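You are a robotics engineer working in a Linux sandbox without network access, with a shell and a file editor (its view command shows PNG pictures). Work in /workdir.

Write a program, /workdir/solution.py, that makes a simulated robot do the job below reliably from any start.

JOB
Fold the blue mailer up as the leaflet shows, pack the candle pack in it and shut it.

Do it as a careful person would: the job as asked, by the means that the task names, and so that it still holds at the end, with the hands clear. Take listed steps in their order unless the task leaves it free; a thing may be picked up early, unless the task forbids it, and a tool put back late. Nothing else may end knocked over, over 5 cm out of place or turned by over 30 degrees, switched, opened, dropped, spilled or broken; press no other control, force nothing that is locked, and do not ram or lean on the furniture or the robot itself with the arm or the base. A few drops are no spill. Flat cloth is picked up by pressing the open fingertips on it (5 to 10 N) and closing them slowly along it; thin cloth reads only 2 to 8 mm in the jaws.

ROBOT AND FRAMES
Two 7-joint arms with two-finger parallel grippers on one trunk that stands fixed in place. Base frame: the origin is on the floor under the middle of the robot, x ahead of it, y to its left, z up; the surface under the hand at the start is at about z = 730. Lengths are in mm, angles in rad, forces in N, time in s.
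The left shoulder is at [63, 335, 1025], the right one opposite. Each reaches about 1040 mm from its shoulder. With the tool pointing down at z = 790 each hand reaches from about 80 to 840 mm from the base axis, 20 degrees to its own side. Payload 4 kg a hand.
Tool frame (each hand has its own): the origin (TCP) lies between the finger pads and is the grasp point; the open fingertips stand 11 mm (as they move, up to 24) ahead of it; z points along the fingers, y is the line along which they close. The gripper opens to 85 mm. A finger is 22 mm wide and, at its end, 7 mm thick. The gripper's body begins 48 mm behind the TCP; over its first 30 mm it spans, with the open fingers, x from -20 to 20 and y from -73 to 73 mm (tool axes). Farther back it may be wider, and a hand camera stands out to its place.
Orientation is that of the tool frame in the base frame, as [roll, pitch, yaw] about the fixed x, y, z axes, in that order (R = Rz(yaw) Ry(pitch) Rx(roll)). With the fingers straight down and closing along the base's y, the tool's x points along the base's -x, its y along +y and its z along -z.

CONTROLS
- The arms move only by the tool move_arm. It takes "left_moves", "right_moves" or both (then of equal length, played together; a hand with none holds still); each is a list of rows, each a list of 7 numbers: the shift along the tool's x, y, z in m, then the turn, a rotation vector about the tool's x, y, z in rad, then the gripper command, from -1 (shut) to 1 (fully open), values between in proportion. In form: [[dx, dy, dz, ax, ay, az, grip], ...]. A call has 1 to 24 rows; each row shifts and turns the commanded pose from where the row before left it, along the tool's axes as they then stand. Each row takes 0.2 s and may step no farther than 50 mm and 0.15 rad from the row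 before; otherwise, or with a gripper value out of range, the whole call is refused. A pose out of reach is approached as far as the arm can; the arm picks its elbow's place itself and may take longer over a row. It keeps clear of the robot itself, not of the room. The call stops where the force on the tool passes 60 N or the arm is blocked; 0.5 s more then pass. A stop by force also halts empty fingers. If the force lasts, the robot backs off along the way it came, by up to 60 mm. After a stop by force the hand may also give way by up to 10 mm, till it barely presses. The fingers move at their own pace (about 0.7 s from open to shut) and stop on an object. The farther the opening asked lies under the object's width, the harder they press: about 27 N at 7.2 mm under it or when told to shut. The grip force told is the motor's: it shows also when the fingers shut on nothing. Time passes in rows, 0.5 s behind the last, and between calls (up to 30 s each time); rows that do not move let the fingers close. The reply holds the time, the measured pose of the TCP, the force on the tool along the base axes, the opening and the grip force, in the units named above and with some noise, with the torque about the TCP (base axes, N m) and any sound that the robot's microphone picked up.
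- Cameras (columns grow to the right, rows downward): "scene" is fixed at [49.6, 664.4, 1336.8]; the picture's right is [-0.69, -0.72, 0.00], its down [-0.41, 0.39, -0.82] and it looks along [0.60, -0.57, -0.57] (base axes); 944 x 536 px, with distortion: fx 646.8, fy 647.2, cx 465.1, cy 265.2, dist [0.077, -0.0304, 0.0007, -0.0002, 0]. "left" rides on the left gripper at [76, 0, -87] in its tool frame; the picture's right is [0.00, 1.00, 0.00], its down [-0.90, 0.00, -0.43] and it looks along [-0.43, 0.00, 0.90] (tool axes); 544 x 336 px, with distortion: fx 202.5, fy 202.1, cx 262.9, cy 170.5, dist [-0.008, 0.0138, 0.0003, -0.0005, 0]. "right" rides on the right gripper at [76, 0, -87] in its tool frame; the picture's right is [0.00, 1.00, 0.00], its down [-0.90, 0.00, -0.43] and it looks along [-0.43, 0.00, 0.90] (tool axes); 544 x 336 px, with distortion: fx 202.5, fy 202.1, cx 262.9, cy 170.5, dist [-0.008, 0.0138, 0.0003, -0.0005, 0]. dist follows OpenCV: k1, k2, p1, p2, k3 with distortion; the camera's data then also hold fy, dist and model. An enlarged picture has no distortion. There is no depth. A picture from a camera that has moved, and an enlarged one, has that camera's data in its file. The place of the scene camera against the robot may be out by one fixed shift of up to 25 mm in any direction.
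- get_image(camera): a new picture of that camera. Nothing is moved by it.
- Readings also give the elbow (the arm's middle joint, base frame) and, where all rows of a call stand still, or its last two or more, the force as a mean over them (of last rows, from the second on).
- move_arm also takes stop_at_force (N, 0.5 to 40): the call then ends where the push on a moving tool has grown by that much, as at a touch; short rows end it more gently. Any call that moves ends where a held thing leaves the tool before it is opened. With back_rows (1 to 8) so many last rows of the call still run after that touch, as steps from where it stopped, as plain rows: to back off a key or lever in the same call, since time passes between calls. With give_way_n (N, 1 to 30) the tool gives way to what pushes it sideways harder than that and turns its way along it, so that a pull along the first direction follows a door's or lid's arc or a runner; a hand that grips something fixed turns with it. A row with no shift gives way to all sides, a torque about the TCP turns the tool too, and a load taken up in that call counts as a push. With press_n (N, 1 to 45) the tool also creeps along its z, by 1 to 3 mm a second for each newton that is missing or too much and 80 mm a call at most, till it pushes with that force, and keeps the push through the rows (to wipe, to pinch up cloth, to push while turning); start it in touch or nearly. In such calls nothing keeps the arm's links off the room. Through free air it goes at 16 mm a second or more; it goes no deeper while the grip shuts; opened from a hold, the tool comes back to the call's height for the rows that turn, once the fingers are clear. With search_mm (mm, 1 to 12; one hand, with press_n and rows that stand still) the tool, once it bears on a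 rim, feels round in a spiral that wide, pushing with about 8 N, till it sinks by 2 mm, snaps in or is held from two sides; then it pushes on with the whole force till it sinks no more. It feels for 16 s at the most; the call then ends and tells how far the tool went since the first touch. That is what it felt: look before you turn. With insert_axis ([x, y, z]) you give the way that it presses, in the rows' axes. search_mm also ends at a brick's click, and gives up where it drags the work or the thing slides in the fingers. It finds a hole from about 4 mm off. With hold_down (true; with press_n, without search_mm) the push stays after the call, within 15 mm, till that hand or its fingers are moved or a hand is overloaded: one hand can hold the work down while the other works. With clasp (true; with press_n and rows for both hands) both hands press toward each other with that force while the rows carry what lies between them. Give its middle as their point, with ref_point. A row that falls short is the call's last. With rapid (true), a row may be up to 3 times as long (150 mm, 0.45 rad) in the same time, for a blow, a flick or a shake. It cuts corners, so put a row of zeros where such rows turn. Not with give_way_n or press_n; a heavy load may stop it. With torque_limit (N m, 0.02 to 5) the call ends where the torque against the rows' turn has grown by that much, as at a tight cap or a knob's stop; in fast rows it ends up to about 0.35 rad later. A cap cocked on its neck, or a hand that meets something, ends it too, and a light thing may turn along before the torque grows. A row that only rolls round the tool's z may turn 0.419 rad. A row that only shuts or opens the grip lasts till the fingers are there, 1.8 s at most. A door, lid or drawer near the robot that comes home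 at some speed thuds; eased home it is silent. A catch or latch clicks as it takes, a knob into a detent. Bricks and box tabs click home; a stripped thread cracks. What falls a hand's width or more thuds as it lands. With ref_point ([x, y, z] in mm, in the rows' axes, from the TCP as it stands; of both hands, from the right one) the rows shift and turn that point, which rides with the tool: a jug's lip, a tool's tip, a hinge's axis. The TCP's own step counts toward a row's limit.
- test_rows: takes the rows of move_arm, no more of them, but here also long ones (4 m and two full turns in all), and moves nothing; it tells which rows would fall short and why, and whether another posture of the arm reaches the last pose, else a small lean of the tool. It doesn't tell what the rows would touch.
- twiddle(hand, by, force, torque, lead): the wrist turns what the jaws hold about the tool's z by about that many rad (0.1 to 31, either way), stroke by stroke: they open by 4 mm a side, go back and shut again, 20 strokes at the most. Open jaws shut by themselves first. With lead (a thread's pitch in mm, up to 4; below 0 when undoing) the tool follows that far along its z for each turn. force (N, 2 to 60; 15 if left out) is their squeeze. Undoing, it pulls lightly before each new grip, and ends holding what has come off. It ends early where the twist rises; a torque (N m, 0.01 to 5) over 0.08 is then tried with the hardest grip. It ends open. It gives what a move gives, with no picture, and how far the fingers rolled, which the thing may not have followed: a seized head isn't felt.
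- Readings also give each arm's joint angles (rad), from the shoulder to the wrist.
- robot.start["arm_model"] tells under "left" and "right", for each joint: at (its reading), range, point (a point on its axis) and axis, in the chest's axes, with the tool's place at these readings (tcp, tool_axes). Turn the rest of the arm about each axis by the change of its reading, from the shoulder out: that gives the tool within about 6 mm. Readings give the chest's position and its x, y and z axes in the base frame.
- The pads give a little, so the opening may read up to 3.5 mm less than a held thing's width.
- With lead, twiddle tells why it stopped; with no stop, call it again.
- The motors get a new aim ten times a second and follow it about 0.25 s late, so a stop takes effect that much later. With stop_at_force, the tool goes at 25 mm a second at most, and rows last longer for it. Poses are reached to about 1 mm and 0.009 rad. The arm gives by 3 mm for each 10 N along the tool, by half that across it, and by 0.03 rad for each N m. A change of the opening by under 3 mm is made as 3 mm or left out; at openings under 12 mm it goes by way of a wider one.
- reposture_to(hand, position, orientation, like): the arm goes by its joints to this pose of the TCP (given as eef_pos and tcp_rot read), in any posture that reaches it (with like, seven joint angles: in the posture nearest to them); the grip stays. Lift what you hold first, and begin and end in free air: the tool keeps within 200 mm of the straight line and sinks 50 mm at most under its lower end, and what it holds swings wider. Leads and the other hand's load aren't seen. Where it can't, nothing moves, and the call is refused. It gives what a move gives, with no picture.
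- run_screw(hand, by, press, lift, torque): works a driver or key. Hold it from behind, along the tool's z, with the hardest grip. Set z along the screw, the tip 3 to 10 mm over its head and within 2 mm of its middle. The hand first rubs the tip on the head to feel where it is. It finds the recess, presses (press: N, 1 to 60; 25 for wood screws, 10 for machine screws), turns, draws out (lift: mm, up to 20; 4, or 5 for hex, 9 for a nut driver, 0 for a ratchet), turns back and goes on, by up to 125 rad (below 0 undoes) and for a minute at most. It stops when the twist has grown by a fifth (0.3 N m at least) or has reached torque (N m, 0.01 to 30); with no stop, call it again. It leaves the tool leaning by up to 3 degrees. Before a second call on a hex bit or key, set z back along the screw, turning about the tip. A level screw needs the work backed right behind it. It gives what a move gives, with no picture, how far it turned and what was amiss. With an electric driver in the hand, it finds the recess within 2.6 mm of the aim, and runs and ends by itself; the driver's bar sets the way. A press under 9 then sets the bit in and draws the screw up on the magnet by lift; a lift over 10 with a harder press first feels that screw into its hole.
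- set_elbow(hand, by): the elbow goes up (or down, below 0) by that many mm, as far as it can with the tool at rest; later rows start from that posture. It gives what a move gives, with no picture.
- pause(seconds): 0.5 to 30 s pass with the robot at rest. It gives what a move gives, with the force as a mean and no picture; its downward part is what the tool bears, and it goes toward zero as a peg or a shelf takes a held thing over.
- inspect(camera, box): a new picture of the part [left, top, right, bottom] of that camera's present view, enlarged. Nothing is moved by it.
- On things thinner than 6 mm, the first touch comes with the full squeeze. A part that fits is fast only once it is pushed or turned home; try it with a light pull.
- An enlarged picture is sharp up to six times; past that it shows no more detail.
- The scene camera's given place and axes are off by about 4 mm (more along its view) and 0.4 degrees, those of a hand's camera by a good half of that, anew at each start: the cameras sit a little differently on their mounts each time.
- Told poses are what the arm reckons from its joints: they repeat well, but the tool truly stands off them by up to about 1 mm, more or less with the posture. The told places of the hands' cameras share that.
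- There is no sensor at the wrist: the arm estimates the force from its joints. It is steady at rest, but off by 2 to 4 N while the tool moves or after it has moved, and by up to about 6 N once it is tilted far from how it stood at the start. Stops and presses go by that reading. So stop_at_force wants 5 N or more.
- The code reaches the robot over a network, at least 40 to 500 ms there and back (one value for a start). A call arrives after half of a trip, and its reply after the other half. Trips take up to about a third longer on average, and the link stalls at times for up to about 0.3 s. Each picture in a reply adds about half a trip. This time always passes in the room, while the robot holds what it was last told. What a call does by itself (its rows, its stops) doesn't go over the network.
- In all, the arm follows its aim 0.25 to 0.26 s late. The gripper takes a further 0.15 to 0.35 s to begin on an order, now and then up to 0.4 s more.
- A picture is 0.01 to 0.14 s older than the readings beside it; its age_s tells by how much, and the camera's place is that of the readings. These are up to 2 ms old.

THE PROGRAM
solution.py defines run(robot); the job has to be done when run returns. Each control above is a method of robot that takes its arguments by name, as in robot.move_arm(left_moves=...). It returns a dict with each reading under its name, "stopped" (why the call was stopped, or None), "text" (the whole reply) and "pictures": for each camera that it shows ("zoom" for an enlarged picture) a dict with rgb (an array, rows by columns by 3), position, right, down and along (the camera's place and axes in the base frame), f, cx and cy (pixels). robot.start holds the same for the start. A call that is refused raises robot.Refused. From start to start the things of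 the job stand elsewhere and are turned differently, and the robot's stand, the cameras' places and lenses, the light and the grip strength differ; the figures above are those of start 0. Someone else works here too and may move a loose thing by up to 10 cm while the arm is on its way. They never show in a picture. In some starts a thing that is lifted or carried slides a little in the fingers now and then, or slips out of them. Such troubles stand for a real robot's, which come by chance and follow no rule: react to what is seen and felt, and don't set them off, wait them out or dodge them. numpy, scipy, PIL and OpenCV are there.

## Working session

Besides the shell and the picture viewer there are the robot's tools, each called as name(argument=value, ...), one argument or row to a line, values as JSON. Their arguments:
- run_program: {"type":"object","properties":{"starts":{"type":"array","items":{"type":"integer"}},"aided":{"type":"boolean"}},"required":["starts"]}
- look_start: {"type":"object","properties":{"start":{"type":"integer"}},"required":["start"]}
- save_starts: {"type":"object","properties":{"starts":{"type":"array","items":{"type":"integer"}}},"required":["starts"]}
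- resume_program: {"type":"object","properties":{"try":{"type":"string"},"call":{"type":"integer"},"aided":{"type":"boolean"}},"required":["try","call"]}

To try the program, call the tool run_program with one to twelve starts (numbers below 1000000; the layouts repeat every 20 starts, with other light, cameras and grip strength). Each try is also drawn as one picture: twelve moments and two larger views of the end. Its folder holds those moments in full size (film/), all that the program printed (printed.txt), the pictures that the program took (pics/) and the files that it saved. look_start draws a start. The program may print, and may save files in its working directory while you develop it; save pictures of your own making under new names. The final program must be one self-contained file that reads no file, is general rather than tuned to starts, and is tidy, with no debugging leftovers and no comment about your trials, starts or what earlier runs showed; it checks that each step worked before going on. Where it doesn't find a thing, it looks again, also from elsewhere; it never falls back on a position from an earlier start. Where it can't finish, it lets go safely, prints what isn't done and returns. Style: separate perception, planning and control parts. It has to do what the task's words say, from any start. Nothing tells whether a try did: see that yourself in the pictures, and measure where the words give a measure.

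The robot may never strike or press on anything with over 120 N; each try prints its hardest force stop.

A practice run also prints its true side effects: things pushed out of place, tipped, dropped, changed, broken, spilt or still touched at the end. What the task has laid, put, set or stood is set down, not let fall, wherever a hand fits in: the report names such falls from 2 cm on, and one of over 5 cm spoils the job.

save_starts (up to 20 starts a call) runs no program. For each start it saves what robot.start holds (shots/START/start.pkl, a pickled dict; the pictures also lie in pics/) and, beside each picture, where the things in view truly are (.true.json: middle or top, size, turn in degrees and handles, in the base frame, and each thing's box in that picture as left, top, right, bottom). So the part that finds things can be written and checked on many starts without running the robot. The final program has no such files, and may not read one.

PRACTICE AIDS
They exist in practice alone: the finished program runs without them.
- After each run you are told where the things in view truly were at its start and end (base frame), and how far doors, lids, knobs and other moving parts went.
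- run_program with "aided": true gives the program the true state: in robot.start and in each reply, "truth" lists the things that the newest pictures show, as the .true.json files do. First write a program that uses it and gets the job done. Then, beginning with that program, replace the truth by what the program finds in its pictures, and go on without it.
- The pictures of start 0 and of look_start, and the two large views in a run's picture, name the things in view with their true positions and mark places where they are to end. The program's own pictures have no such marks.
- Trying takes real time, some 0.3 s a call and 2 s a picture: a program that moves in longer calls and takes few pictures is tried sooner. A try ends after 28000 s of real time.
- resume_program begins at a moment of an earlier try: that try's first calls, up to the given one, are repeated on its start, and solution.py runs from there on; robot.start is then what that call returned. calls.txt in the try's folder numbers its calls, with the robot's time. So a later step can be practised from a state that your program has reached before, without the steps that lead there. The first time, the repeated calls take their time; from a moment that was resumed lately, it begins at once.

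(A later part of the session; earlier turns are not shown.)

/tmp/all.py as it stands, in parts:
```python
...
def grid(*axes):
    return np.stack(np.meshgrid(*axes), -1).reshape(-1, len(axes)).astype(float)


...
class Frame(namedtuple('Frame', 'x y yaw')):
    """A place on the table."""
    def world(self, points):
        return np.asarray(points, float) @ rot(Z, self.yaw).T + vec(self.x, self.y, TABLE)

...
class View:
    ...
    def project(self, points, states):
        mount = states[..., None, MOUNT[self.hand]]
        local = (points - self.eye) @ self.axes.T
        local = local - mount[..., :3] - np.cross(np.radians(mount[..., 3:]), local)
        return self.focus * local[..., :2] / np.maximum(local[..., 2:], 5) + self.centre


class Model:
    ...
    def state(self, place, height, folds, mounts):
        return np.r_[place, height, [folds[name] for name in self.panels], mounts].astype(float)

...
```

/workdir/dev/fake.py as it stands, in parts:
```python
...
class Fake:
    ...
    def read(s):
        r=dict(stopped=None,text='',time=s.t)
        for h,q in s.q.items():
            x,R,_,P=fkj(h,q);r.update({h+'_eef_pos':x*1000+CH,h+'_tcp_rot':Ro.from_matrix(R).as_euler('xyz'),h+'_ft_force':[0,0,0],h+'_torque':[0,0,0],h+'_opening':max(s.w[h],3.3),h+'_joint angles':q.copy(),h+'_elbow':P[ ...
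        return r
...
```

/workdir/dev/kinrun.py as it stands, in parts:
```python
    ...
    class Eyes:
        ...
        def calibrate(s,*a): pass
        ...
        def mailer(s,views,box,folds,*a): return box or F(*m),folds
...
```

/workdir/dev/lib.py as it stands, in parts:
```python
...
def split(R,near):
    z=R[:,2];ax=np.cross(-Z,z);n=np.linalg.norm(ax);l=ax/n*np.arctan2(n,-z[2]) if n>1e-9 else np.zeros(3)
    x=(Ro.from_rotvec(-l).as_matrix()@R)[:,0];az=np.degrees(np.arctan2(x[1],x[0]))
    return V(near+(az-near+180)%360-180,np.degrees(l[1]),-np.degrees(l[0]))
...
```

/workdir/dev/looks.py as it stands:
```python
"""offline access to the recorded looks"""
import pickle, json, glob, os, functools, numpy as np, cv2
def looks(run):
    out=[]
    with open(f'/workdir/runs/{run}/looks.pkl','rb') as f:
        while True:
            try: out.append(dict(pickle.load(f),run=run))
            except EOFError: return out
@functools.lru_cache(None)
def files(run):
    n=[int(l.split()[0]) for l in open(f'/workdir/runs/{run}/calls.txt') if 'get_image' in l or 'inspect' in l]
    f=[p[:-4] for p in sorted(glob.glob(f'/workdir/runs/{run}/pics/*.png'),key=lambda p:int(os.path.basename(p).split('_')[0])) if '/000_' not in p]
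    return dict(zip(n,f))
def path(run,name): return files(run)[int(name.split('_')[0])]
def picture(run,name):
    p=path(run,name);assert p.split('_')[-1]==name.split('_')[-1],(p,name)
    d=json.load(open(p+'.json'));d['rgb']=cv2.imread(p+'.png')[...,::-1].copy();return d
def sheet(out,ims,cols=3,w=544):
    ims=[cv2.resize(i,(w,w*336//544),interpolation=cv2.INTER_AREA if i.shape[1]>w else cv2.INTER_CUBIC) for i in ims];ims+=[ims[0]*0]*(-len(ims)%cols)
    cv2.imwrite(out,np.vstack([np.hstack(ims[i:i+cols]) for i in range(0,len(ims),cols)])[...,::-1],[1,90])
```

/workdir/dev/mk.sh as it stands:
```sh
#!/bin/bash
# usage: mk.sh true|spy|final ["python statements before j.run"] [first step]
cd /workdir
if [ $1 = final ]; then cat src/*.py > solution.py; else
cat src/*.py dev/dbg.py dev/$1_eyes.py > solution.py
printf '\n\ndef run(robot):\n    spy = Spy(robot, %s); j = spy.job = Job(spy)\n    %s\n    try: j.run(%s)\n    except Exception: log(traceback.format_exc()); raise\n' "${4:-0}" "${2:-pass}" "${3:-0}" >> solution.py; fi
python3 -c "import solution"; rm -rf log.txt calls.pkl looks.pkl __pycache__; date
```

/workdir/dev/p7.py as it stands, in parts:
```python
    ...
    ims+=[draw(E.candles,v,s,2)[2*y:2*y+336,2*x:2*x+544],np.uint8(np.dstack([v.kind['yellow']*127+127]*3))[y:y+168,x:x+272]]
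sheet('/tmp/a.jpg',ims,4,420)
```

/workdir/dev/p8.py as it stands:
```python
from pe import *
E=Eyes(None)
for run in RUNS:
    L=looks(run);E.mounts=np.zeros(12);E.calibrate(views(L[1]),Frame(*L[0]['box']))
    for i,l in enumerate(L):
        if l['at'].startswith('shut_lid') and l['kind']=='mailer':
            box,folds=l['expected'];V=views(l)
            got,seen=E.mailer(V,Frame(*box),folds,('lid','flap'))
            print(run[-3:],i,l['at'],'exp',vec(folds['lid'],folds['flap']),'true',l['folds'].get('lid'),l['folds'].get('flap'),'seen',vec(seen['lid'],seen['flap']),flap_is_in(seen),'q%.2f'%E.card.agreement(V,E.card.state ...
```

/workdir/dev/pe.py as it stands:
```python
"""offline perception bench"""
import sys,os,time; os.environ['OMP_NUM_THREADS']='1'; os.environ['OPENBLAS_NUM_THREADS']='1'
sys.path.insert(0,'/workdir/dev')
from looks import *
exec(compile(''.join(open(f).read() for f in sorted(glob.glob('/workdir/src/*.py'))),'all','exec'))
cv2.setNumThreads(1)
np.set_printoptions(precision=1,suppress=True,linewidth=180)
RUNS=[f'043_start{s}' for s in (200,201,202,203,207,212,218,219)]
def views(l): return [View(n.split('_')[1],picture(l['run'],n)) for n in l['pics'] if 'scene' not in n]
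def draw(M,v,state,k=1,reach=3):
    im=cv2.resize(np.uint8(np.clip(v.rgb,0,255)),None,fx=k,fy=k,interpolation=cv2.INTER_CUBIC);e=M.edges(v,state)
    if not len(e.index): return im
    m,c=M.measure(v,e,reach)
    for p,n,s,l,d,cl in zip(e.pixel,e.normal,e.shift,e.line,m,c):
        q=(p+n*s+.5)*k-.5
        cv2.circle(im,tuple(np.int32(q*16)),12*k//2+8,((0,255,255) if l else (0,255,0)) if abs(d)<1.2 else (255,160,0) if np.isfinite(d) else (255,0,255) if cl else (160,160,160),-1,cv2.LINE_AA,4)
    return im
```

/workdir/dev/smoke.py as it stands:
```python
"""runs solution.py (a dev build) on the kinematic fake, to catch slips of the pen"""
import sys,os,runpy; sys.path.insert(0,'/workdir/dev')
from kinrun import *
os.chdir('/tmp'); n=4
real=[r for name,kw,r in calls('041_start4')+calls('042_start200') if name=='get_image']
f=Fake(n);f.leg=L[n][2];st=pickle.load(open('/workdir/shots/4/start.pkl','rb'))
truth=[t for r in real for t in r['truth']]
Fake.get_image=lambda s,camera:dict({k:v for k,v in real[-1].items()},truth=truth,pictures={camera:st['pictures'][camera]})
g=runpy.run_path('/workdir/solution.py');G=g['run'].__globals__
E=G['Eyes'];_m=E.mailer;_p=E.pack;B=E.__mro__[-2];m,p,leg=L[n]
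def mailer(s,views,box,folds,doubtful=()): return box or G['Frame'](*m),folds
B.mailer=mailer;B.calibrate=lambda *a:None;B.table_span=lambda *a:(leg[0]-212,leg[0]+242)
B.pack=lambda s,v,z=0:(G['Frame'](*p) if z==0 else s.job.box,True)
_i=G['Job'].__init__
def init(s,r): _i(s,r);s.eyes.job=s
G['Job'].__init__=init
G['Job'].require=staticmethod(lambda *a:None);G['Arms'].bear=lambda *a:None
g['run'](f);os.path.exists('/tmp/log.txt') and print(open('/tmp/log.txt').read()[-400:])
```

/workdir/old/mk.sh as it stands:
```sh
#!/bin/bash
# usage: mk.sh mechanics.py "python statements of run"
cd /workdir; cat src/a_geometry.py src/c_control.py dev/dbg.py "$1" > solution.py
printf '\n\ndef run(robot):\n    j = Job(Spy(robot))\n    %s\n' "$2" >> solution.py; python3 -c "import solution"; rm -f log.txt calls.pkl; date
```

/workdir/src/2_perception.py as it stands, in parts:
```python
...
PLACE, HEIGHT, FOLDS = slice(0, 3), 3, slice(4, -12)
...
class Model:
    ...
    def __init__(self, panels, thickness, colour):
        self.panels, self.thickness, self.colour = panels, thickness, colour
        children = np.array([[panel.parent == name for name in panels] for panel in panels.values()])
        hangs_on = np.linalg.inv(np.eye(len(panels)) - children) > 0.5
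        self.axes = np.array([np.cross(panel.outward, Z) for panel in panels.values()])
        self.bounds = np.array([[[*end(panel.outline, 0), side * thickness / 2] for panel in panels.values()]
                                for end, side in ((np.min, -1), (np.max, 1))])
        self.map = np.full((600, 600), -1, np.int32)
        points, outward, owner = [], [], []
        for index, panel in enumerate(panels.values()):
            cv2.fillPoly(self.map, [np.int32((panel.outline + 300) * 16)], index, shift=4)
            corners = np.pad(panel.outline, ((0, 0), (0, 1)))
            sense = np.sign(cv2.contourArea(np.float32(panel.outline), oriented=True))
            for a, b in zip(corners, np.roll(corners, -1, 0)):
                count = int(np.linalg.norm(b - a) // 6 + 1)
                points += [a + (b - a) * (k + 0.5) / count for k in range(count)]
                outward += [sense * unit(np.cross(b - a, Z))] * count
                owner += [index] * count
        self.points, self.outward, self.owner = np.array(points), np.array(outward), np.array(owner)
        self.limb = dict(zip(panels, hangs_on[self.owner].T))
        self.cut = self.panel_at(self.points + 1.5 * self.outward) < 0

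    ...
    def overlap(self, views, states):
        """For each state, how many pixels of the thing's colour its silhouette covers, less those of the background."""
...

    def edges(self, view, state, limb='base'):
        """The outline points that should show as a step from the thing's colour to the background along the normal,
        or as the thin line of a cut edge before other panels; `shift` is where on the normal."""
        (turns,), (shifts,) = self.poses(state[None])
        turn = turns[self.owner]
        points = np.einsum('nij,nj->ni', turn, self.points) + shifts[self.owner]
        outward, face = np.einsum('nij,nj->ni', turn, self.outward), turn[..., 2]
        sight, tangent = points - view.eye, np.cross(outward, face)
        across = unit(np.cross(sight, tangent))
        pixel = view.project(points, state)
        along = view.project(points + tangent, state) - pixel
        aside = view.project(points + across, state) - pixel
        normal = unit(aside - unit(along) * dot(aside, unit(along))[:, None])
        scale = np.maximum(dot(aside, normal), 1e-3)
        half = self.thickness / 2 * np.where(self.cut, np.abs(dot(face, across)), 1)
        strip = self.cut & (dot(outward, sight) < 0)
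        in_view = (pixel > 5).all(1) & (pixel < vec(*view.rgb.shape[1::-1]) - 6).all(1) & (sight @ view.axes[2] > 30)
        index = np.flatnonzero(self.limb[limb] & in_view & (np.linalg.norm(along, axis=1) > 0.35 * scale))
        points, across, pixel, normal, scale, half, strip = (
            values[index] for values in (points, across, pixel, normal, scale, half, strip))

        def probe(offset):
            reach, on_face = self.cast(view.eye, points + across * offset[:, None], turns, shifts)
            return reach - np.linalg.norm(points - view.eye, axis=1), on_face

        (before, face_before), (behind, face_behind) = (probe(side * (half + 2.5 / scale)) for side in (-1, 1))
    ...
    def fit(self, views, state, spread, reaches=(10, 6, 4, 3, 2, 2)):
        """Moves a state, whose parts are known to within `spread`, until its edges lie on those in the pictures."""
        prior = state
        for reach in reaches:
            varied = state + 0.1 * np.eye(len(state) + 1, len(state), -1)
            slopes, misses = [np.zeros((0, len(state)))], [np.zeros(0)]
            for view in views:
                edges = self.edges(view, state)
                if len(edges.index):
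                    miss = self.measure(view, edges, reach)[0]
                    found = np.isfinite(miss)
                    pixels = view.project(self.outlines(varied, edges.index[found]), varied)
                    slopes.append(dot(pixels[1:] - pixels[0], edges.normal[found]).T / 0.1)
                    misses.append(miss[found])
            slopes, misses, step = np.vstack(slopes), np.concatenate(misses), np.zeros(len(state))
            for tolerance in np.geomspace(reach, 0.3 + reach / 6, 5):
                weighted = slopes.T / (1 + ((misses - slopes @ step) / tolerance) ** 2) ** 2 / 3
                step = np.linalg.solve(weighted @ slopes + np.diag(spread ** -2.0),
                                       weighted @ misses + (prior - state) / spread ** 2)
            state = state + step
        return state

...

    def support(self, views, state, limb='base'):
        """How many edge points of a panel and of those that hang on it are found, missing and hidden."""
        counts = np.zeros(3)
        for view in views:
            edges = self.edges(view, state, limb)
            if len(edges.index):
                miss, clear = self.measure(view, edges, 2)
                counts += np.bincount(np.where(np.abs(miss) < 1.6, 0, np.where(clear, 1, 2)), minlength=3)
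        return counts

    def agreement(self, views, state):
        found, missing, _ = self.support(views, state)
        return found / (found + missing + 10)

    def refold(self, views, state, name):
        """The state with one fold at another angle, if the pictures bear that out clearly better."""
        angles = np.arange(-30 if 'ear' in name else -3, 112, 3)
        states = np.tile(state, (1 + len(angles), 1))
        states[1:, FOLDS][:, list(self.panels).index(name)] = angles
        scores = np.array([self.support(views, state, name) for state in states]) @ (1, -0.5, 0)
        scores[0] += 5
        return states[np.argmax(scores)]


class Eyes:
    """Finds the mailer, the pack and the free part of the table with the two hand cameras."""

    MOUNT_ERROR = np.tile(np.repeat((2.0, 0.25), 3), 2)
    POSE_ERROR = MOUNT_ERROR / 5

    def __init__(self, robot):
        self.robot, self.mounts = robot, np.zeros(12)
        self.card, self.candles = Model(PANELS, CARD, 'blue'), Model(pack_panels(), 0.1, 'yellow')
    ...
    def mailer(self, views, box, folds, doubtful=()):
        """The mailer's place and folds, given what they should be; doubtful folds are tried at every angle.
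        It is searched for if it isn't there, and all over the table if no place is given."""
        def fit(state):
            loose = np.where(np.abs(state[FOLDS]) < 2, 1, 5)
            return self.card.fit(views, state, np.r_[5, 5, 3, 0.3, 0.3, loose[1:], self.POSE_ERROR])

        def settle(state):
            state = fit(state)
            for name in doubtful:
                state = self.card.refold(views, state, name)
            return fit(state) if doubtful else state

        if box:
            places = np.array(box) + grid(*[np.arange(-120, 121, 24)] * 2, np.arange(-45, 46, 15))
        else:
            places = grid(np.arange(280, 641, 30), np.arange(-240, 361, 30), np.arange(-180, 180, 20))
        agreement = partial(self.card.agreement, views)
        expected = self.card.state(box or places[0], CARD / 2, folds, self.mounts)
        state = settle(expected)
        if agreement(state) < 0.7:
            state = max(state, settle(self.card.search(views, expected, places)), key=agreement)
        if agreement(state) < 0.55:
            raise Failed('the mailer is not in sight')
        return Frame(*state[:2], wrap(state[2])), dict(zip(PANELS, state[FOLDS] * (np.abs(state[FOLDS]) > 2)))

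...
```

```bash
cd /workdir/dev && cat > p9.py <<'EOF'
from pe import *
E=Eyes(None);ims=[]
for a in sys.argv[1:]:
    run,i,*f=a.split(',');run=run if '_' in run else '043_start'+run;L=looks(run);l=L[int(i)];V=views(l)
    c=[x for x in L if x['kind']=='calibrate']
    E.mounts=l.get('mounts',np.zeros(12))
    if 'mounts' not in l: E.calibrate(views(L[1]),Frame(*L[0]['box']))
    box,folds=l['expected'];folds={**folds,**l['folds']};folds.update({k.split('=')[0].replace('_',' '):float(k.split('=')[1]) for k in f})
    got,seen=E.mailer(V,Frame(*l['box']),folds);s=E.card.state(got,1.5,seen,E.mounts)
    for v in V:
        c=v.project(got.world([(0,0,50)]),s)[0].astype(int);x,y=np.clip(c-(136,84),0,(272,168))
        ims+=[draw(E.card,v,s,3)[3*y:3*y+504,3*x:3*x+816]]
sheet('/tmp/a.jpg',ims,2,700)
EOF
python3 p9.py 218,45 207,45
```

```text
(no output)
```

View /tmp/a.jpg

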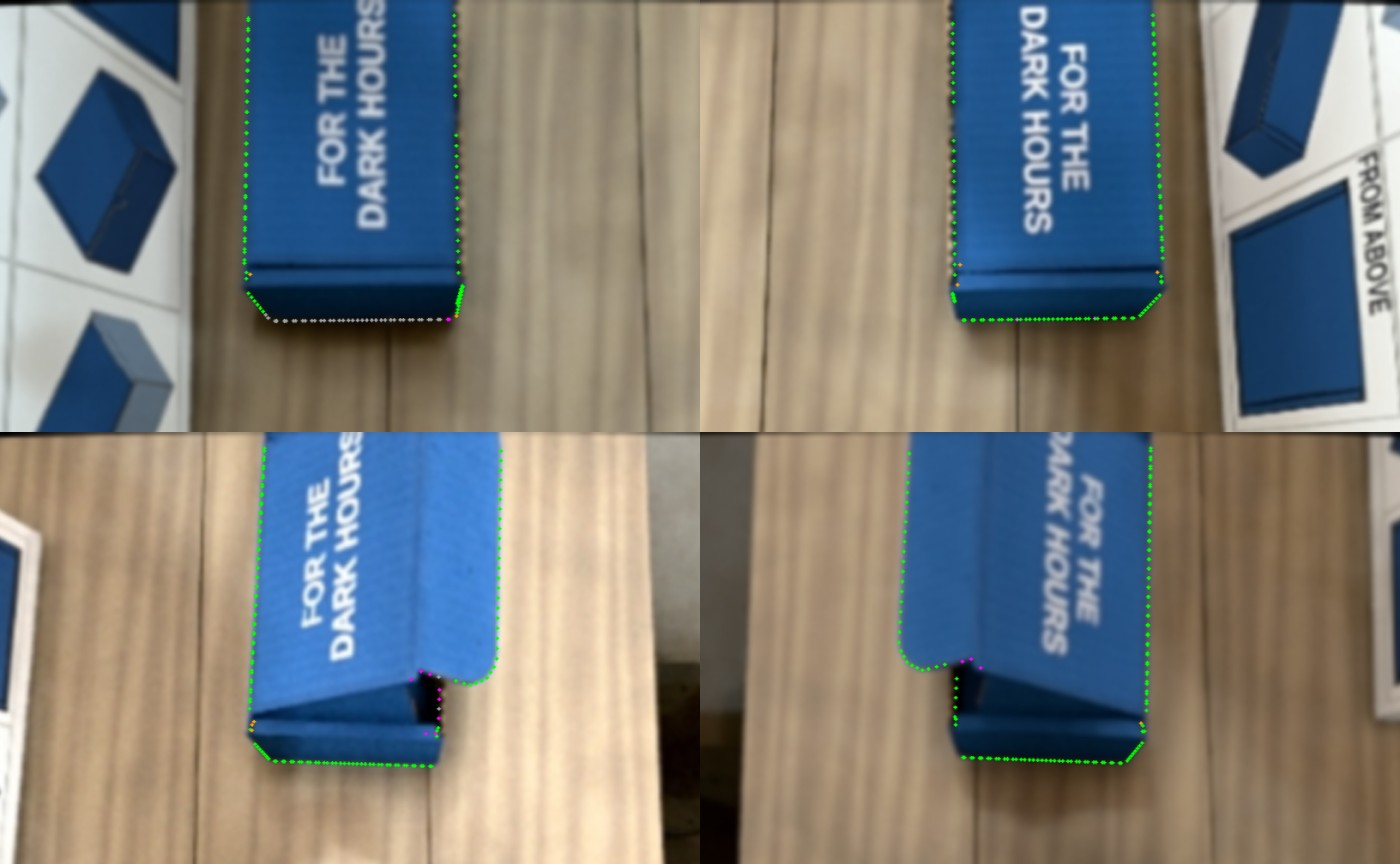

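```bash
cd /workdir && python3 - <<'EOF'
p='src/2_perception.py';s=open(p).read()
def rep(a,b):
    global s
    assert s.count(a)==1,a
    s=s.replace(a,b)
rep("""        children = np.array([[panel.parent == name for name in panels] for panel in panels.values()])
        hangs_on = np.linalg.inv(np.eye(len(panels)) - children) > 0.5
""","")
rep("        self.limb = dict(zip(panels, hangs_on[self.owner].T))\n","")
rep("def edges(self, view, state, limb='base'):","def edges(self, view, state):")
rep("np.flatnonzero(self.limb[limb] & in_view &","np.flatnonzero(in_view &")
rep('''    def support(self, views, state, limb='base'):
        """How many edge points of a panel and of those that hang on it are found, missing and hidden."""''','''    def support(self, views, state):
        """How many edge points are found, missing and hidden."""''')
rep("edges = self.edges(view, state, limb)","edges = self.edges(view, state)")
a=s.index("    def refold(");b=s.index("class Eyes:")
s=s[:a]+'''    def variants(self, state, names, step):
        """The state itself, then the same with the named folds at all angles."""
        angles = grid(*[np.arange(-30 if 'ear' in name else -3, 112, step) for name in names])
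        states = np.tile(state, (1 + len(angles), 1))
        states[1:, FOLDS][:, [list(self.panels).index(name) for name in names]] = angles
        return states

    def refold(self, views, state, name):
        """The state with one fold at another angle, if the edges in the pictures bear that out clearly better."""
        states = self.variants(state, [name], 3)
        scores = np.array([self.support(views, state) for state in states]) @ (1, -0.5, 0)
        scores[0] += 5
        return states[np.argmax(scores)]

    def reshape(self, views, state, names):
        """The state with the named folds at the angles where its silhouette fits best."""
        states = self.variants(state, names, 6)
        return states[np.argmax(self.overlap(views, states))]


'''+s[b:]
rep("""        if agreement(state) < 0.55:
            raise""","""        if len(doubtful) > 1:
            other = fit(self.card.reshape(views, state, doubtful[:2]))
            state = other if agreement(other) > agreement(state) + 0.04 else state
        if agreement(state) < 0.55:
            raise""")
open(p,'w').write(s)
EOF
cd dev && python3 p8.py && time python3 p6.py fold
```

```text
200 39 shut_lid:876 exp [ 1. 30.] true None 27.2 seen [ 0.  27.3] False q0.85
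200 42 shut_lid:883 exp [90. 90.] true 91.4 88.1 seen [87. 90.] True q0.94
202 39 shut_lid:876 exp [ 0.8 30. ] true None 27.4 seen [ 0.  27.7] False q0.82
202 42 shut_lid:883 exp [90. 90.] true 91.4 88.1 seen [87. 90.] True q0.96
203 42 shut_lid:876 exp [ 0.7 30. ] true None 27.0 seen [ 0. 27.] False q0.84
203 45 shut_lid:883 exp [90. 90.] true 91.0 88.5 seen [87. 90.] True q0.95
207 40 shut_lid:876 exp [ 0.7 30. ] true None 27.6 seen [ 0.  27.9] False q0.87
207 43 shut_lid:883 exp [90. 90.] true None 58.6 seen [59.2 60.7] False q0.93
207 44 shut_lid:876 exp [90.  58.6] true 60.5 58.6 seen [59.6 61.3] False q0.93
207 45 shut_lid:876 exp [60.5 58.6] true 60.5 58.6 seen [59.2 60.9] False q0.92
207 46 shut_lid:876 exp [60.5 58.6] true 60.5 58.6 seen [59.7 60.8] False q0.93
212 42 shut_lid:876 exp [ 0.9 30. ] true None 27.3 seen [ 0.  27.1] False q0.85
212 45 shut_lid:883 exp [90. 90.] true 91.4 None seen [87. 90.] True q0.96
218 42 shut_lid:876 exp [ 0.8 30. ] true None 27.2 seen [ 0.  26.9] False q0.78
218 45 shut_lid:883 exp [90. 90.] true 91.5 None seen [90. 90.] True q0.95
219 40 shut_lid:876 exp [ 0.6 30. ] true None 26.3 seen [ 0.  26.8] False q0.89
219 43 shut_lid:883 exp [90. 90.] true 91.3 88.2 seen [87. 90.] True q0.96
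b blank:1005         8 max [3.8 2.8 0.2] q 0.77 t 2.7  
span                 8 max [2.5 4.5 0. ] q 1.00 t 0.0  
m slide_blank:648    6 max [0.6 0.4 0.2] q 0.93 t 4.5  
m take_ear:678       4 max [0.9 0.4 0.1] q 0.81 t 2.6 ri+61@207,6 
m turn_ears:736      17 max [1.6 1.4 0.2] q 0.77 t 3.2 ri+48@200,18 lo+29@201,14 lfe+34@212,16 
m hold_front:606     17 max [1.7 1.2 0.3] q 0.67 t 3.9 ri+35@218,27 
m turn_ears:744      7 max [1.  1.4 0.2] q 0.80 t 3.6 lo+45@202,15 
m roll_side:763      8 max [2.5 1.9 0.4] q 0.65 t 4.7 li-44@200,28 ri+14@212,31 
m roll_side:751      6 max [1.5 2.  0.5] q 0.78 t 4.7  
m put_pack:825       5 max [1.7 2.3 0.6] q 0.75 t 3.2 ro-92@200,32 ri-25@200,32 rbe-52@219,32 
m put_pack:832       5 max [0.9 1.1 0.1] q 0.79 t 2.9 lo-17@202,34 li-96@202,34 
m hold_front:608     7 max [1.4 1.7 0.3] q 0.78 t 3.2  
m crease_flap:859    5 max [1.9 1.  0.4] q 0.77 t 3.8 li-55@212,41 
m shut_lid:876       6 max [0.7 0.7 0.5] q 0.76 t 3.4  
m enter_wings:890    5 max [0.4 0.7 0.3] q 0.65 t 2.2 li+14@212,43 
m enter_flap:909     3 max [1.4 1.5 0.2] q 0.88 t 3.2  
m shut_lid:883       1 max [1.  0.5 0.1] q 0.91 t 4.2  
m take_ear:676       4 max [0.4 0.2 0.2] q 0.84 t 3.5  
m slide_blank:660    3 max [0.6 0.4 0.1] q 0.78 t 3.1 ri+15@203,7 
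m take_ear:669       7 max [0.7 0.6 0.1] q 0.82 t 3.5  
m raise_front:708    4 max [0.5 0.4 0.1] q 0.82 t 3.7  
m raise_back:701     3 max [0.6 0.4 0.1] q 0.81 t 3.4  
m raise_front:712    5 max [1.1 0.5 0.1] q 0.56 t 5.1 front-39@203,14 
m raise_front:716    1 max [0.7 0.2 0. ] q 0.61 t 1.7 rbe+57@203,12 
m roll_side:758      7 max [1.8 2.2 0.4] q 0.57 t 4.7 lbe-33@207,28 li-93@219,27 
m regrip_front:624   2 max [0.4 1.  0.3] q 0.80 t 2.6 rfe-10@207,22 ri-51@219,39 
m put_pack:818       1 max [0.7 0.3 0. ] q 0.87 t 2.4  
real	3m37.832s
user	6m39.760s
sys	0m0.651s
```

```bash
cd /workdir && dev/mk.sh spy && python3 dev/smoke.py | tail -2
```

```text
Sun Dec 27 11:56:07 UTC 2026
PRINT The mailer is folded, packed and shut.
```

run_program(
  starts=[221,227,204,205,206,209],
  aided=true,
)

```text
start 221: the program ran to its end; ended at 707 s after 360 calls; force stops 0; side effects: none; picture: runs/044_start221/film.png
truly, at the start (base frame, mm): blue mailer middle [354.0, 77.0, 731.0], turned -82.0 degrees; candle pack middle [544.0, -182.0, 748.0], turned 122.0 degrees; blue mailer inside top [358.0, 77.0, 733.0], turned -82.0 degrees; cooker leg middle [500.0, -315.0, 798.0], turned -90.0 degrees; cooker leg middle [455.0, -315.0, 798.0], turned -90.0 degrees; cooker leg middle [545.0, -315.0, 798.0], turned -90.0 degrees; cooker leg middle [410.0, -315.0, 798.0], turned -90.0 degrees; blue mailer left lid wing middle [506.0, 203.0, 731.0], turned to 0.0 degrees (shut 90.0, open 0.0); blue mailer left back ear middle [420.0, 204.0, 731.0], turned to 0.0 degrees (shut 90.0, open 0.0); blue mailer lid middle [519.0, 99.0, 731.0], turned to -0.0 degrees (shut 90.0, open 0.0); blue mailer tuck flap middle [597.0, 110.0, 731.0], turned to -0.0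 degrees (shut 90.0, open 0.0); blue mailer back wall middle [438.0, 88.0, 731.0], turned to -0.0 degrees (shut 90.0, open 0.0); blue mailer right inner wall middle [379.0, -106.0, 731.0], turned to 0.0 degrees (shut 90.0, open 0.0); blue mailer left outer wall middle [338.0, 199.0, 731.0], turned to -0.0 degrees (shut 90.0, open 0.0); box leaflet middle [739.0, 77.0, 863.0], turned -91.0 degrees; blue mailer left wall top middle [334.0, 230.0, 731.0], turned to 0.0 degrees (shut 90.0, open 0.0)
truly, at the end (base frame, mm): cooker leg middle [500.0, -315.0, 798.0], turned -90.0 degrees; cooker leg middle [545.0, -315.0, 798.0], turned -90.0 degrees; cooker leg middle [455.0, -315.0, 798.0], turned -90.0 degrees; blue mailer left wall top middle [543.0, 105.0, 787.0], turned to 88.2 degrees (shut 90.0, open 0.0); cooker leg middle [410.0, -315.0, 798.0], turned -90.0 degrees; blue mailer right wall top middle [536.0, -80.0, 787.0], turned to 88.9 degrees (shut 90.0, open 0.0); blue mailer left outer wall middle [543.0, 108.0, 759.0], turned to 89.5 degrees (shut 90.0, open 0.0); blue mailer left lid wing middle [543.0, 97.0, 764.0], turned to 88.8 degrees (shut 90.0, open 0.0); blue mailer left inner wall middle [543.0, 101.0, 760.0], turned to 91.1 degrees (shut 90.0, open 0.0); blue mailer right outer wall middle [536.0, -84.0, 759.0], turned to 89.5 degrees (shut 90.0, open 0.0); blue mailer right lid wing middle [537.0, -73.0, 764.0], turned to 88.8 degrees (shut 90.0, open 0.0); blue mailer right inner wall middle [536.0, -77.0, 760.0], turned to 90.4 degrees (shut 90.0, open 0.0); blue mailer lid middle [540.0, 12.0, 784.0], turned to 91.5 degrees (shut 90.0, open 0.0); link bar middle [462.0, 413.0, 748.0], turned -90.0 degrees; blue mailer front wall middle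 [483.0, 14.0, 759.0], turned to 89.4 degrees (shut 90.0, open 0.0); blue mailer tuck flap middle [486.0, 14.0, 758.0], turned to 88.0 degrees (shut 90.0, open 0.0)
truly, parts that move: blue mailer left lid wing turns from 90 (shut) to 0 (open) degrees: 0 at the start, -7.9 to 97.9 on the way, 88.8 at the end; blue mailer left back ear turns from 90 (shut) to 0 (open) degrees: 0 at the start, -31.1 to 160.8 on the way, 89.5 at the end; blue mailer lid turns from 90 (shut) to 0 (open) degrees: -0 at the start, -4.2 to 91.5 on the way, 91.5 at the end; blue mailer tuck flap turns from 90 (shut) to 0 (open) degrees: -0 at the start, -0 to 115.1 on the way, 88 at the end; blue mailer back wall turns from 90 (shut) to 0 (open) degrees: -0 at the start, -0 to 148.2 on the way, 90.9 at the end; blue mailer right inner wall turns from 90 (shut) to 0 (open) degrees: 0 at the start, 0 to 109.5 on the way, 90.4 at the end; blue mailer left outer wall turns from 90 (shut) to 0 (open) degrees: -0 at the start, -0 to 90 on the way, 89.5 at the end; blue mailer left wall top turns from 90 (shut) to 0 (open) degrees: 0 at the start, 0 to 98.5 on the way, 88.2 at the end
Could not fold the wings and shut the lid: the lid is not down
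Could not fold the wings and shut the lid: the lid is not down
Could not fold the wings and shut the lid: the lid is not down
Could not fold the wings and shut the lid: the lid is not down
Not done: fold the wings and shut the lid

start 227: the program ran to its end; ended at 553 s after 290 calls; force stops 0; side effects: none; picture: runs/044_start227/film.png
truly, at the start (base frame, mm): blue mailer middle [472.0, 178.0, 731.0], turned -68.0 degrees; candle pack middle [704.0, -28.0, 748.0], turned -110.0 degrees; blue mailer inside top [475.0, 180.0, 733.0], turned -68.0 degrees; blue mailer left outer wall middle [425.0, 292.0, 731.0], turned to -0.0 degrees (shut 90.0, open 0.0); blue mailer left back ear middle [503.0, 318.0, 731.0], turned to 0.0 degrees (shut 90.0, open 0.0); blue mailer left wall top middle [413.0, 321.0, 731.0], turned to 0.0 degrees (shut 90.0, open 0.0); blue mailer left inner wall middle [401.0, 349.0, 731.0], turned to 0.0 degrees (shut 90.0, open 0.0); blue mailer back wall middle [550.0, 210.0, 731.0], turned to -0.0 degrees (shut 90.0, open 0.0); blue mailer left front ear middle [351.0, 255.0, 731.0], turned to -0.0 degrees (shut 90.0, open 0.0); blue mailer left lid wing middle [587.0, 339.0, 731.0], turned to 0.0 degrees (shut 90.0, open 0.0); blue mailer front wall middle [394.0, 146.0, 731.0], turned to 0.0 degrees (shut 90.0, open 0.0); blue mailer lid middle [626.0, 242.0, 731.0], turned to -0.0 degrees (shut 90.0, open 0.0); wick carrier middle [472.0, -405.0, 749.0], turned -90.0 degrees; blue mailer right back ear middle [593.0, 101.0, 731.0], turned to 0.0 degrees (shut 90.0, open 0.0); blue mailer right outer wall middle [519.0, 64.0, 731.0], turned to -0.0 degrees (shut 90.0, open 0.0); blue mailer tuck flap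 middle [698.0, 272.0, 731.0], turned to -0.0 degrees (shut 90.0, open 0.0)
truly, at the end (base frame, mm): cooker leg middle [560.0, -165.0, 798.0], turned -90.0 degrees; cooker leg middle [605.0, -165.0, 798.0], turned -90.0 degrees; cooker leg middle [650.0, -165.0, 798.0], turned -90.0 degrees; blue mailer right wall top middle [570.0, -4.0, 787.0], turned to 85.6 degrees (shut 90.0, open 0.0); blue mailer left wall top middle [581.0, 181.0, 787.0], turned to 87.9 degrees (shut 90.0, open 0.0); cooker leg middle [695.0, -165.0, 798.0], turned -90.0 degrees; wick knob middle [477.0, -205.0, 739.0], turned 90.0 degrees; blue mailer right outer wall middle [570.0, -8.0, 759.0], turned to 89.5 degrees (shut 90.0, open 0.0); blue mailer right lid wing middle [571.0, 3.0, 764.0], turned to 88.8 degrees (shut 90.0, open 0.0); blue mailer right inner wall middle [570.0, -1.0, 760.0], turned to 93.7 degrees (shut 90.0, open 0.0); blue mailer left outer wall middle [581.0, 184.0, 759.0], turned to 89.5 degrees (shut 90.0, open 0.0); blue mailer left lid wing middle [581.0, 173.0, 764.0], turned to 88.8 degrees (shut 90.0, open 0.0); blue mailer left inner wall middle [581.0, 177.0, 760.0], turned to 91.3 degrees (shut 90.0, open 0.0); filler cap middle [477.0, -270.0, 741.0], turned 90.0 degrees; blue mailer lid middle [576.0, 88.0, 784.0], turned to 91.2 degrees (shut 90.0, open 0.0); cooker top middle [637.0, -317.0, 744.0], turned -90.0 degrees
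truly, parts that move: blue mailer left outer wall turns from 90 (shut) to 0 (open) degrees: -0 at the start, -0 to 90.1 on the way, 89.5 at the end; blue mailer left back ear turns from 90 (shut) to 0 (open) degrees: 0 at the start, -30.9 to 160.2 on the way, 89.5 at the end; blue mailer left wall top turns from 90 (shut) to 0 (open) degrees: 0 at the start, 0 to 98.5 on the way, 87.9 at the end; blue mailer left inner wall turns from 90 (shut) to 0 (open) degrees: 0 at the start, 0 to 109.2 on the way, 91.3 at the end; blue mailer back wall turns from 90 (shut) to 0 (open) degrees: -0 at the start, -0 to 148.5 on the way, 91.2 at the end; blue mailer left front ear turns from 90 (shut) to 0 (open) degrees: -0 at the start, -50.2 to 169.6 on the way, 89.5 at the end; blue mailer left lid wing turns from 90 (shut) to 0 (open) degrees: 0 at the start, -8.1 to 97.7 on the way, 88.8 at the end; blue mailer front wall turns from 90 (shut) to 0 (open) degrees: 0 at the start, 0 to 152.3 on the way, 89.2 at the end
The mailer is folded, packed and shut.

start 204: the program ran to its end; ended at 811 s after 377 calls; force stops 0; side effects: none; picture: runs/044_start204/film.png
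truly, at the start (base frame, mm): blue mailer middle [478.0, 100.0, 731.0], turned -66.0 degrees; candle pack middle [644.0, -190.0, 748.0], turned -6.0 degrees; blue mailer inside top [482.0, 102.0, 733.0], turned -66.0 degrees; blue mailer left outer wall middle [428.0, 213.0, 731.0], turned to -0.0 degrees (shut 90.0, open 0.0); cooker leg middle [510.0, -315.0, 798.0], turned -90.0 degrees; blue mailer left wall top middle [416.0, 241.0, 731.0], turned to 0.0 degrees (shut 90.0, open 0.0); cooker leg middle [555.0, -315.0, 798.0], turned -90.0 degrees; blue mailer left front ear middle [355.0, 173.0, 731.0], turned to -0.0 degrees (shut 90.0, open 0.0); blue mailer left inner wall middle [403.0, 269.0, 731.0], turned to 0.0 degrees (shut 90.0, open 0.0); cooker leg middle [600.0, -315.0, 798.0], turned -90.0 degrees; blue mailer left back ear middle [506.0, 241.0, 731.0], turned to 0.0 degrees (shut 90.0, open 0.0); blue mailer front wall middle [402.0, 66.0, 731.0], turned to 0.0 degrees (shut 90.0, open 0.0); cooker leg middle [645.0, -315.0, 798.0], turned -90.0 degrees; blue mailer back wall middle [555.0, 134.0, 731.0], turned to -0.0 degrees (shut 90.0, open 0.0); blue mailer right inner wall middle [554.0, -69.0, 731.0], turned to 0.0 degrees (shut 90.0, open 0.0); blue mailer left lid wing middle [589.0, 264.0, 731.0], turned to 0.0 degrees (shut 90.0, open 0.0)
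truly, at the end (base frame, mm): cooker leg middle [555.0, -315.0, 798.0], turned -90.0 degrees; cooker leg middle [510.0, -315.0, 798.0], turned -90.0 degrees; cooker leg middle [600.0, -315.0, 798.0], turned -90.0 degrees; cooker leg middle [645.0, -315.0, 798.0], turned -90.0 degrees; blue mailer left wall top middle [572.0, 96.0, 787.0], turned to 86.0 degrees (shut 90.0, open 0.0); blue mailer right wall top middle [565.0, -89.0, 787.0], turned to 86.5 degrees (shut 90.0, open 0.0); blue mailer left outer wall middle [572.0, 99.0, 759.0], turned to 89.5 degrees (shut 90.0, open 0.0); blue mailer left lid wing middle [572.0, 88.0, 764.0], turned to 88.8 degrees (shut 90.0, open 0.0); blue mailer right outer wall middle [565.0, -93.0, 759.0], turned to 89.5 degrees (shut 90.0, open 0.0); blue mailer right lid wing middle [566.0, -82.0, 764.0], turned to 88.8 degrees (shut 90.0, open 0.0); blue mailer left inner wall middle [572.0, 92.0, 760.0], turned to 93.2 degrees (shut 90.0, open 0.0); blue mailer right inner wall middle [565.0, -86.0, 760.0], turned to 92.8 degrees (shut 90.0, open 0.0); blue mailer lid middle [569.0, 3.0, 784.0], turned to 91.5 degrees (shut 90.0, open 0.0); link bar middle [562.0, 413.0, 748.0], turned -90.0 degrees; wick knob middle [427.0, -355.0, 739.0], turned 90.0 degrees; blue mailer front wall middle [512.0, 5.0, 759.0], turned to 89.6 degrees (shut 90.0, open 0.0)
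truly, parts that move: blue mailer left outer wall turns from 90 (shut) to 0 (open) degrees: -0 at the start, -0 to 90 on the way, 89.5 at the end; blue mailer left wall top turns from 90 (shut) to 0 (open) degrees: 0 at the start, 0 to 98.2 on the way, 86 at the end; blue mailer left front ear turns from 90 (shut) to 0 (open) degrees: -0 at the start, -50.3 to 169 on the way, 89.5 at the end; blue mailer left inner wall turns from 90 (shut) to 0 (open) degrees: 0 at the start, 0 to 107.2 on the way, 93.2 at the end; blue mailer left back ear turns from 90 (shut) to 0 (open) degrees: 0 at the start, -31.2 to 161.3 on the way, 89.5 at the end; blue mailer front wall turns from 90 (shut) to 0 (open) degrees: 0 at the start, 0 to 152.3 on the way, 89.6 at the end; blue mailer back wall turns from 90 (shut) to 0 (open) degrees: -0 at the start, -0.1 to 148.5 on the way, 90.9 at the end; blue mailer right inner wall turns from 90 (shut) to 0 (open) degrees: 0 at the start, 0 to 108.9 on the way, 92.8 at the end
Could not fold the wings and shut the lid: the lid is not down
Could not fold the wings and shut the lid: the lid is not down
Could not fold the wings and shut the lid: the lid is not down
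Could not fold the wings and shut the lid: the lid is not down
Not done: fold the wings and shut the lid

start 205: the program ran to its end; ended at 608 s after 333 calls; force stops 0; side effects: none; picture: runs/044_start205/film.png
truly, at the start (base frame, mm): blue mailer middle [389.0, 23.0, 731.0], turned -71.0 degrees; candle pack middle [582.0, -223.0, 748.0], turned 134.0 degrees; blue mailer inside top [392.0, 25.0, 733.0], turned -71.0 degrees; cooker leg middle [460.0, -365.0, 798.0], turned -90.0 degrees; cooker leg middle [505.0, -365.0, 798.0], turned -90.0 degrees; cooker leg middle [550.0, -365.0, 798.0], turned -90.0 degrees; cooker leg middle [595.0, -365.0, 798.0], turned -90.0 degrees; wick knob middle [377.0, -405.0, 739.0], turned 90.0 degrees; blue mailer left outer wall middle [348.0, 140.0, 731.0], turned to -0.0 degrees (shut 90.0, open 0.0); blue mailer right inner wall middle [449.0, -151.0, 731.0], turned to 0.0 degrees (shut 90.0, open 0.0); blue mailer left wall top middle [338.0, 169.0, 731.0], turned to 0.0 degrees (shut 90.0, open 0.0); blue mailer left front ear middle [272.0, 107.0, 731.0], turned to -0.0 degrees (shut 90.0, open 0.0); blue mailer left back ear middle [429.0, 161.0, 731.0], turned to 0.0 degrees (shut 90.0, open 0.0); blue mailer right wall top middle [439.0, -123.0, 731.0], turned to 0.0 degrees (shut 90.0, open 0.0); blue mailer left inner wall middle [329.0, 198.0, 731.0], turned to 0.0 degrees (shut 90.0, open 0.0); blue mailer front wall middle [310.0, -4.0, 731.0], turned to 0.0 degrees (shut 90.0, open 0.0)
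truly, at the end (base frame, mm): blue mailer right wall top middle [550.0, -82.0, 787.0], turned to 88.1 degrees (shut 90.0, open 0.0); cooker leg middle [505.0, -365.0, 798.0], turned -90.0 degrees; cooker leg middle [550.0, -365.0, 798.0], turned -90.0 degrees; cooker leg middle [460.0, -365.0, 798.0], turned -90.0 degrees; blue mailer right outer wall middle [550.0, -85.0, 759.0], turned to 89.5 degrees (shut 90.0, open 0.0); cooker leg middle [595.0, -365.0, 798.0], turned -90.0 degrees; blue mailer right lid wing middle [550.0, -74.0, 764.0], turned to 88.8 degrees (shut 90.0, open 0.0); blue mailer right inner wall middle [550.0, -78.0, 760.0], turned to 91.2 degrees (shut 90.0, open 0.0); blue mailer left wall top middle [553.0, 104.0, 787.0], turned to 85.6 degrees (shut 90.0, open 0.0); blue mailer left outer wall middle [553.0, 107.0, 759.0], turned to 89.5 degrees (shut 90.0, open 0.0); blue mailer left lid wing middle [554.0, 96.0, 764.0], turned to 88.8 degrees (shut 90.0, open 0.0); blue mailer left inner wall middle [553.0, 100.0, 760.0], turned to 93.6 degrees (shut 90.0, open 0.0); link bar middle [512.0, 363.0, 748.0], turned -90.0 degrees; blue mailer lid middle [552.0, 11.0, 784.0], turned to 91.4 degrees (shut 90.0, open 0.0); link bar middle [512.0, 403.0, 748.0], turned -90.0 degrees; blue mailer front wall middle [495.0, 12.0, 759.0], turned to 89.4 degrees (shut 90.0, open 0.0)
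truly, parts that move: blue mailer left outer wall turns from 90 (shut) to 0 (open) degrees: -0 at the start, -0 to 90 on the way, 89.5 at the end; blue mailer right inner wall turns from 90 (shut) to 0 (open) degrees: 0 at the start, 0 to 109.7 on the way, 91.2 at the end; blue mailer left wall top turns from 90 (shut) to 0 (open) degrees: 0 at the start, 0 to 98.4 on the way, 85.6 at the end; blue mailer left front ear turns from 90 (shut) to 0 (open) degrees: -0 at the start, -39.4 to 169 on the way, 89.5 at the end; blue mailer left back ear turns from 90 (shut) to 0 (open) degrees: 0 at the start, -29.8 to 160 on the way, 89.5 at the end; blue mailer right wall top turns from 90 (shut) to 0 (open) degrees: 0 at the start, 0 to 98.9 on the way, 88.1 at the end; blue mailer left inner wall turns from 90 (shut) to 0 (open) degrees: 0 at the start, 0 to 109.8 on the way, 93.6 at the end; blue mailer front wall turns from 90 (shut) to 0 (open) degrees: 0 at the start, 0 to 149.5 on the way, 89.4 at the end
Could not fold the wings and shut the lid: the lid is not down
Could not fold the wings and shut the lid: the lid is not down
The mailer is folded, packed and shut.

start 206: the program ran to its end; ended at 863 s after 402 calls; force stops 0; side effects: none; picture: runs/044_start206/film.png
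truly, at the start (base frame, mm): blue mailer middle [347.0, 83.0, 731.0], turned -77.0 degrees; candle pack middle [575.0, -123.0, 748.0], turned -137.0 degrees; blue mailer inside top [351.0, 84.0, 733.0], turned -77.0 degrees; cooker leg middle [595.0, -265.0, 798.0], turned -90.0 degrees; cooker leg middle [550.0, -265.0, 798.0], turned -90.0 degrees; cooker leg middle [505.0, -265.0, 798.0], turned -90.0 degrees; cooker leg middle [460.0, -265.0, 798.0], turned -90.0 degrees; cooker top middle [537.0, -417.0, 744.0], turned -90.0 degrees; wick knob middle [377.0, -305.0, 739.0], turned 90.0 degrees; filler cap middle [377.0, -370.0, 741.0], turned 90.0 degrees; blue mailer left outer wall middle [320.0, 203.0, 731.0], turned to -0.0 degrees (shut 90.0, open 0.0); blue mailer left wall top middle [313.0, 233.0, 731.0], turned to 0.0 degrees (shut 90.0, open 0.0); blue mailer right inner wall middle [388.0, -97.0, 731.0], turned to 0.0 degrees (shut 90.0, open 0.0); blue mailer left inner wall middle [306.0, 263.0, 731.0], turned to 0.0 degrees (shut 90.0, open 0.0); blue mailer left front ear middle [241.0, 179.0, 731.0], turned to -0.0 degrees (shut 90.0, open 0.0); blue mailer left back ear middle [402.0, 215.0, 731.0], turned to 0.0 degrees (shut 90.0, open 0.0)
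truly, at the end (base frame, mm): cooker leg middle [550.0, -265.0, 798.0], turned -90.0 degrees; cooker leg middle [505.0, -265.0, 798.0], turned -90.0 degrees; cooker leg middle [595.0, -265.0, 798.0], turned -90.0 degrees; cooker leg middle [460.0, -265.0, 798.0], turned -90.0 degrees; blue mailer left wall top middle [569.0, 106.0, 787.0], turned to 88.2 degrees (shut 90.0, open 0.0); blue mailer right wall top middle [559.0, -79.0, 787.0], turned to 88.5 degrees (shut 90.0, open 0.0); blue mailer left outer wall middle [569.0, 109.0, 759.0], turned to 89.5 degrees (shut 90.0, open 0.0); blue mailer left lid wing middle [569.0, 98.0, 764.0], turned to 88.8 degrees (shut 90.0, open 0.0); blue mailer left inner wall middle [568.0, 102.0, 760.0], turned to 91.0 degrees (shut 90.0, open 0.0); blue mailer right outer wall middle [559.0, -82.0, 759.0], turned to 89.5 degrees (shut 90.0, open 0.0); blue mailer right lid wing middle [560.0, -71.0, 764.0], turned to 88.8 degrees (shut 90.0, open 0.0); blue mailer right inner wall middle [559.0, -75.0, 760.0], turned to 90.7 degrees (shut 90.0, open 0.0); blue mailer lid middle [565.0, 13.0, 784.0], turned to 91.5 degrees (shut 90.0, open 0.0); wick knob middle [377.0, -305.0, 739.0], turned 90.0 degrees; blue mailer front wall middle [507.0, 16.0, 759.0], turned to 89.4 degrees (shut 90.0, open 0.0); blue mailer tuck flap middle [510.0, 16.0, 758.0], turned to 88.0 degrees (shut 90.0, open 0.0)
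truly, parts that move: blue mailer left outer wall turns from 90 (shut) to 0 (open) degrees: -0 at the start, -0 to 90.6 on the way, 89.5 at the end; blue mailer left wall top turns from 90 (shut) to 0 (open) degrees: 0 at the start, 0 to 98.6 on the way, 88.2 at the end; blue mailer right inner wall turns from 90 (shut) to 0 (open) degrees: 0 at the start, 0 to 106.8 on the way, 90.7 at the end; blue mailer left inner wall turns from 90 (shut) to 0 (open) degrees: 0 at the start, 0 to 110.3 on the way, 91 at the end; blue mailer left front ear turns from 90 (shut) to 0 (open) degrees: -0 at the start, -43.7 to 166.3 on the way, 89.5 at the end; blue mailer left back ear turns from 90 (shut) to 0 (open) degrees: 0 at the start, -29.8 to 162.9 on the way, 89.5 at the end; blue mailer left lid wing turns from 90 (shut) to 0 (open) degrees: 0 at the start, -7.7 to 98.5 on the way, 88.8 at the end; blue mailer back wall turns from 90 (shut) to 0 (open) degrees: -0 at the start, -0 to 148.7 on the way, 90.9 at the end
Could not raise the front wall: the mailer has moved
Could not fold the wings and shut the lid: the lid is not down
Could not fold the wings and shut the lid: the lid is not down
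Could not fold the wings and shut the lid: the lid is not down
Could not fold the wings and shut the lid: the lid is not down
Not done: fold the wings and shut the lid

start 209: the program ran to its end; ended at 656 s after 334 calls; force stops 0; side effects: none; picture: runs/044_start209/film.png
truly, at the start (base frame, mm): blue mailer middle [481.0, 173.0, 731.0], turned -90.0 degrees; candle pack middle [617.0, -75.0, 748.0], turned -94.0 degrees; blue mailer inside top [485.0, 173.0, 733.0], turned -90.0 degrees; cooker leg middle [510.0, -215.0, 798.0], turned -90.0 degrees; cooker leg middle [555.0, -215.0, 798.0], turned -90.0 degrees; cooker leg middle [600.0, -215.0, 798.0], turned -90.0 degrees; cooker leg middle [645.0, -215.0, 798.0], turned -90.0 degrees; wick knob middle [427.0, -255.0, 739.0], turned 90.0 degrees; blue mailer right inner wall middle [481.0, -12.0, 731.0], turned to 0.0 degrees (shut 90.0, open 0.0); blue mailer right wall top middle [481.0, 18.0, 731.0], turned to 0.0 degrees (shut 90.0, open 0.0); filler cap middle [427.0, -320.0, 741.0], turned 90.0 degrees; blue mailer left front ear middle [398.0, 290.0, 731.0], turned to -0.0 degrees (shut 90.0, open 0.0); blue mailer front wall middle [397.0, 173.0, 731.0], turned to 0.0 degrees (shut 90.0, open 0.0); blue mailer right outer wall middle [481.0, 49.0, 731.0], turned to -0.0 degrees (shut 90.0, open 0.0); blue mailer right back ear middle [564.0, 56.0, 731.0], turned to 0.0 degrees (shut 90.0, open 0.0); cooker top middle [587.0, -367.0, 744.0], turned -90.0 degrees
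truly, at the end (base frame, mm): cooker leg middle [555.0, -215.0, 798.0], turned -90.0 degrees; cooker leg middle [510.0, -215.0, 798.0], turned -90.0 degrees; cooker leg middle [600.0, -215.0, 798.0], turned -90.0 degrees; cooker leg middle [645.0, -215.0, 798.0], turned -90.0 degrees; blue mailer right wall top middle [572.0, -7.0, 787.0], turned to 83.2 degrees (shut 90.0, open 0.0); blue mailer right outer wall middle [572.0, -10.0, 759.0], turned to 89.5 degrees (shut 90.0, open 0.0); blue mailer right lid wing middle [572.0, 1.0, 764.0], turned to 88.8 degrees (shut 90.0, open 0.0); blue mailer right inner wall middle [572.0, -3.0, 760.0], turned to 96.1 degrees (shut 90.0, open 0.0); blue mailer left wall top middle [575.0, 178.0, 786.0], turned to 90.9 degrees (shut 90.0, open 0.0); blue mailer left outer wall middle [575.0, 182.0, 759.0], turned to 89.5 degrees (shut 90.0, open 0.0); blue mailer left lid wing middle [576.0, 171.0, 764.0], turned to 88.8 degrees (shut 90.0, open 0.0); blue mailer left inner wall middle [575.0, 175.0, 759.0], turned to 88.4 degrees (shut 90.0, open 0.0); wick knob middle [427.0, -255.0, 739.0], turned 90.0 degrees; blue mailer lid middle [574.0, 86.0, 784.0], turned to 91.5 degrees (shut 90.0, open 0.0); blue mailer front wall middle [517.0, 87.0, 759.0], turned to 89.4 degrees (shut 90.0, open 0.0); blue mailer tuck flap middle [520.0, 87.0, 758.0], turned to 88.0 degrees (shut 90.0, open 0.0)
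truly, parts that move: blue mailer right inner wall turns from 90 (shut) to 0 (open) degrees: 0 at the start, 0 to 109.3 on the way, 96.1 at the end; blue mailer right wall top turns from 90 (shut) to 0 (open) degrees: 0 at the start, 0 to 99 on the way, 83.2 at the end; blue mailer left front ear turns from 90 (shut) to 0 (open) degrees: -0 at the start, -46 to 168.7 on the way, 89.5 at the end; blue mailer front wall turns from 90 (shut) to 0 (open) degrees: 0 at the start, 0 to 151.1 on the way, 89.4 at the end; blue mailer right outer wall turns from 90 (shut) to 0 (open) degrees: -0 at the start, -0 to 90.1 on the way, 89.5 at the end; blue mailer right back ear turns from 90 (shut) to 0 (open) degrees: 0 at the start, -14.5 to 163.6 on the way, 89.5 at the end; blue mailer left outer wall turns from 90 (shut) to 0 (open) degrees: -0 at the start, -0 to 90 on the way, 89.5 at the end; blue mailer left wall top turns from 90 (shut) to 0 (open) degrees: 0 at the start, 0 to 98.1 on the way, 90.9 at the end
Could not fold the wings and shut the lid: the lid is not down
Could not fold the wings and shut the lid: the lid is not down
The mailer is folded, packed and shut.
```

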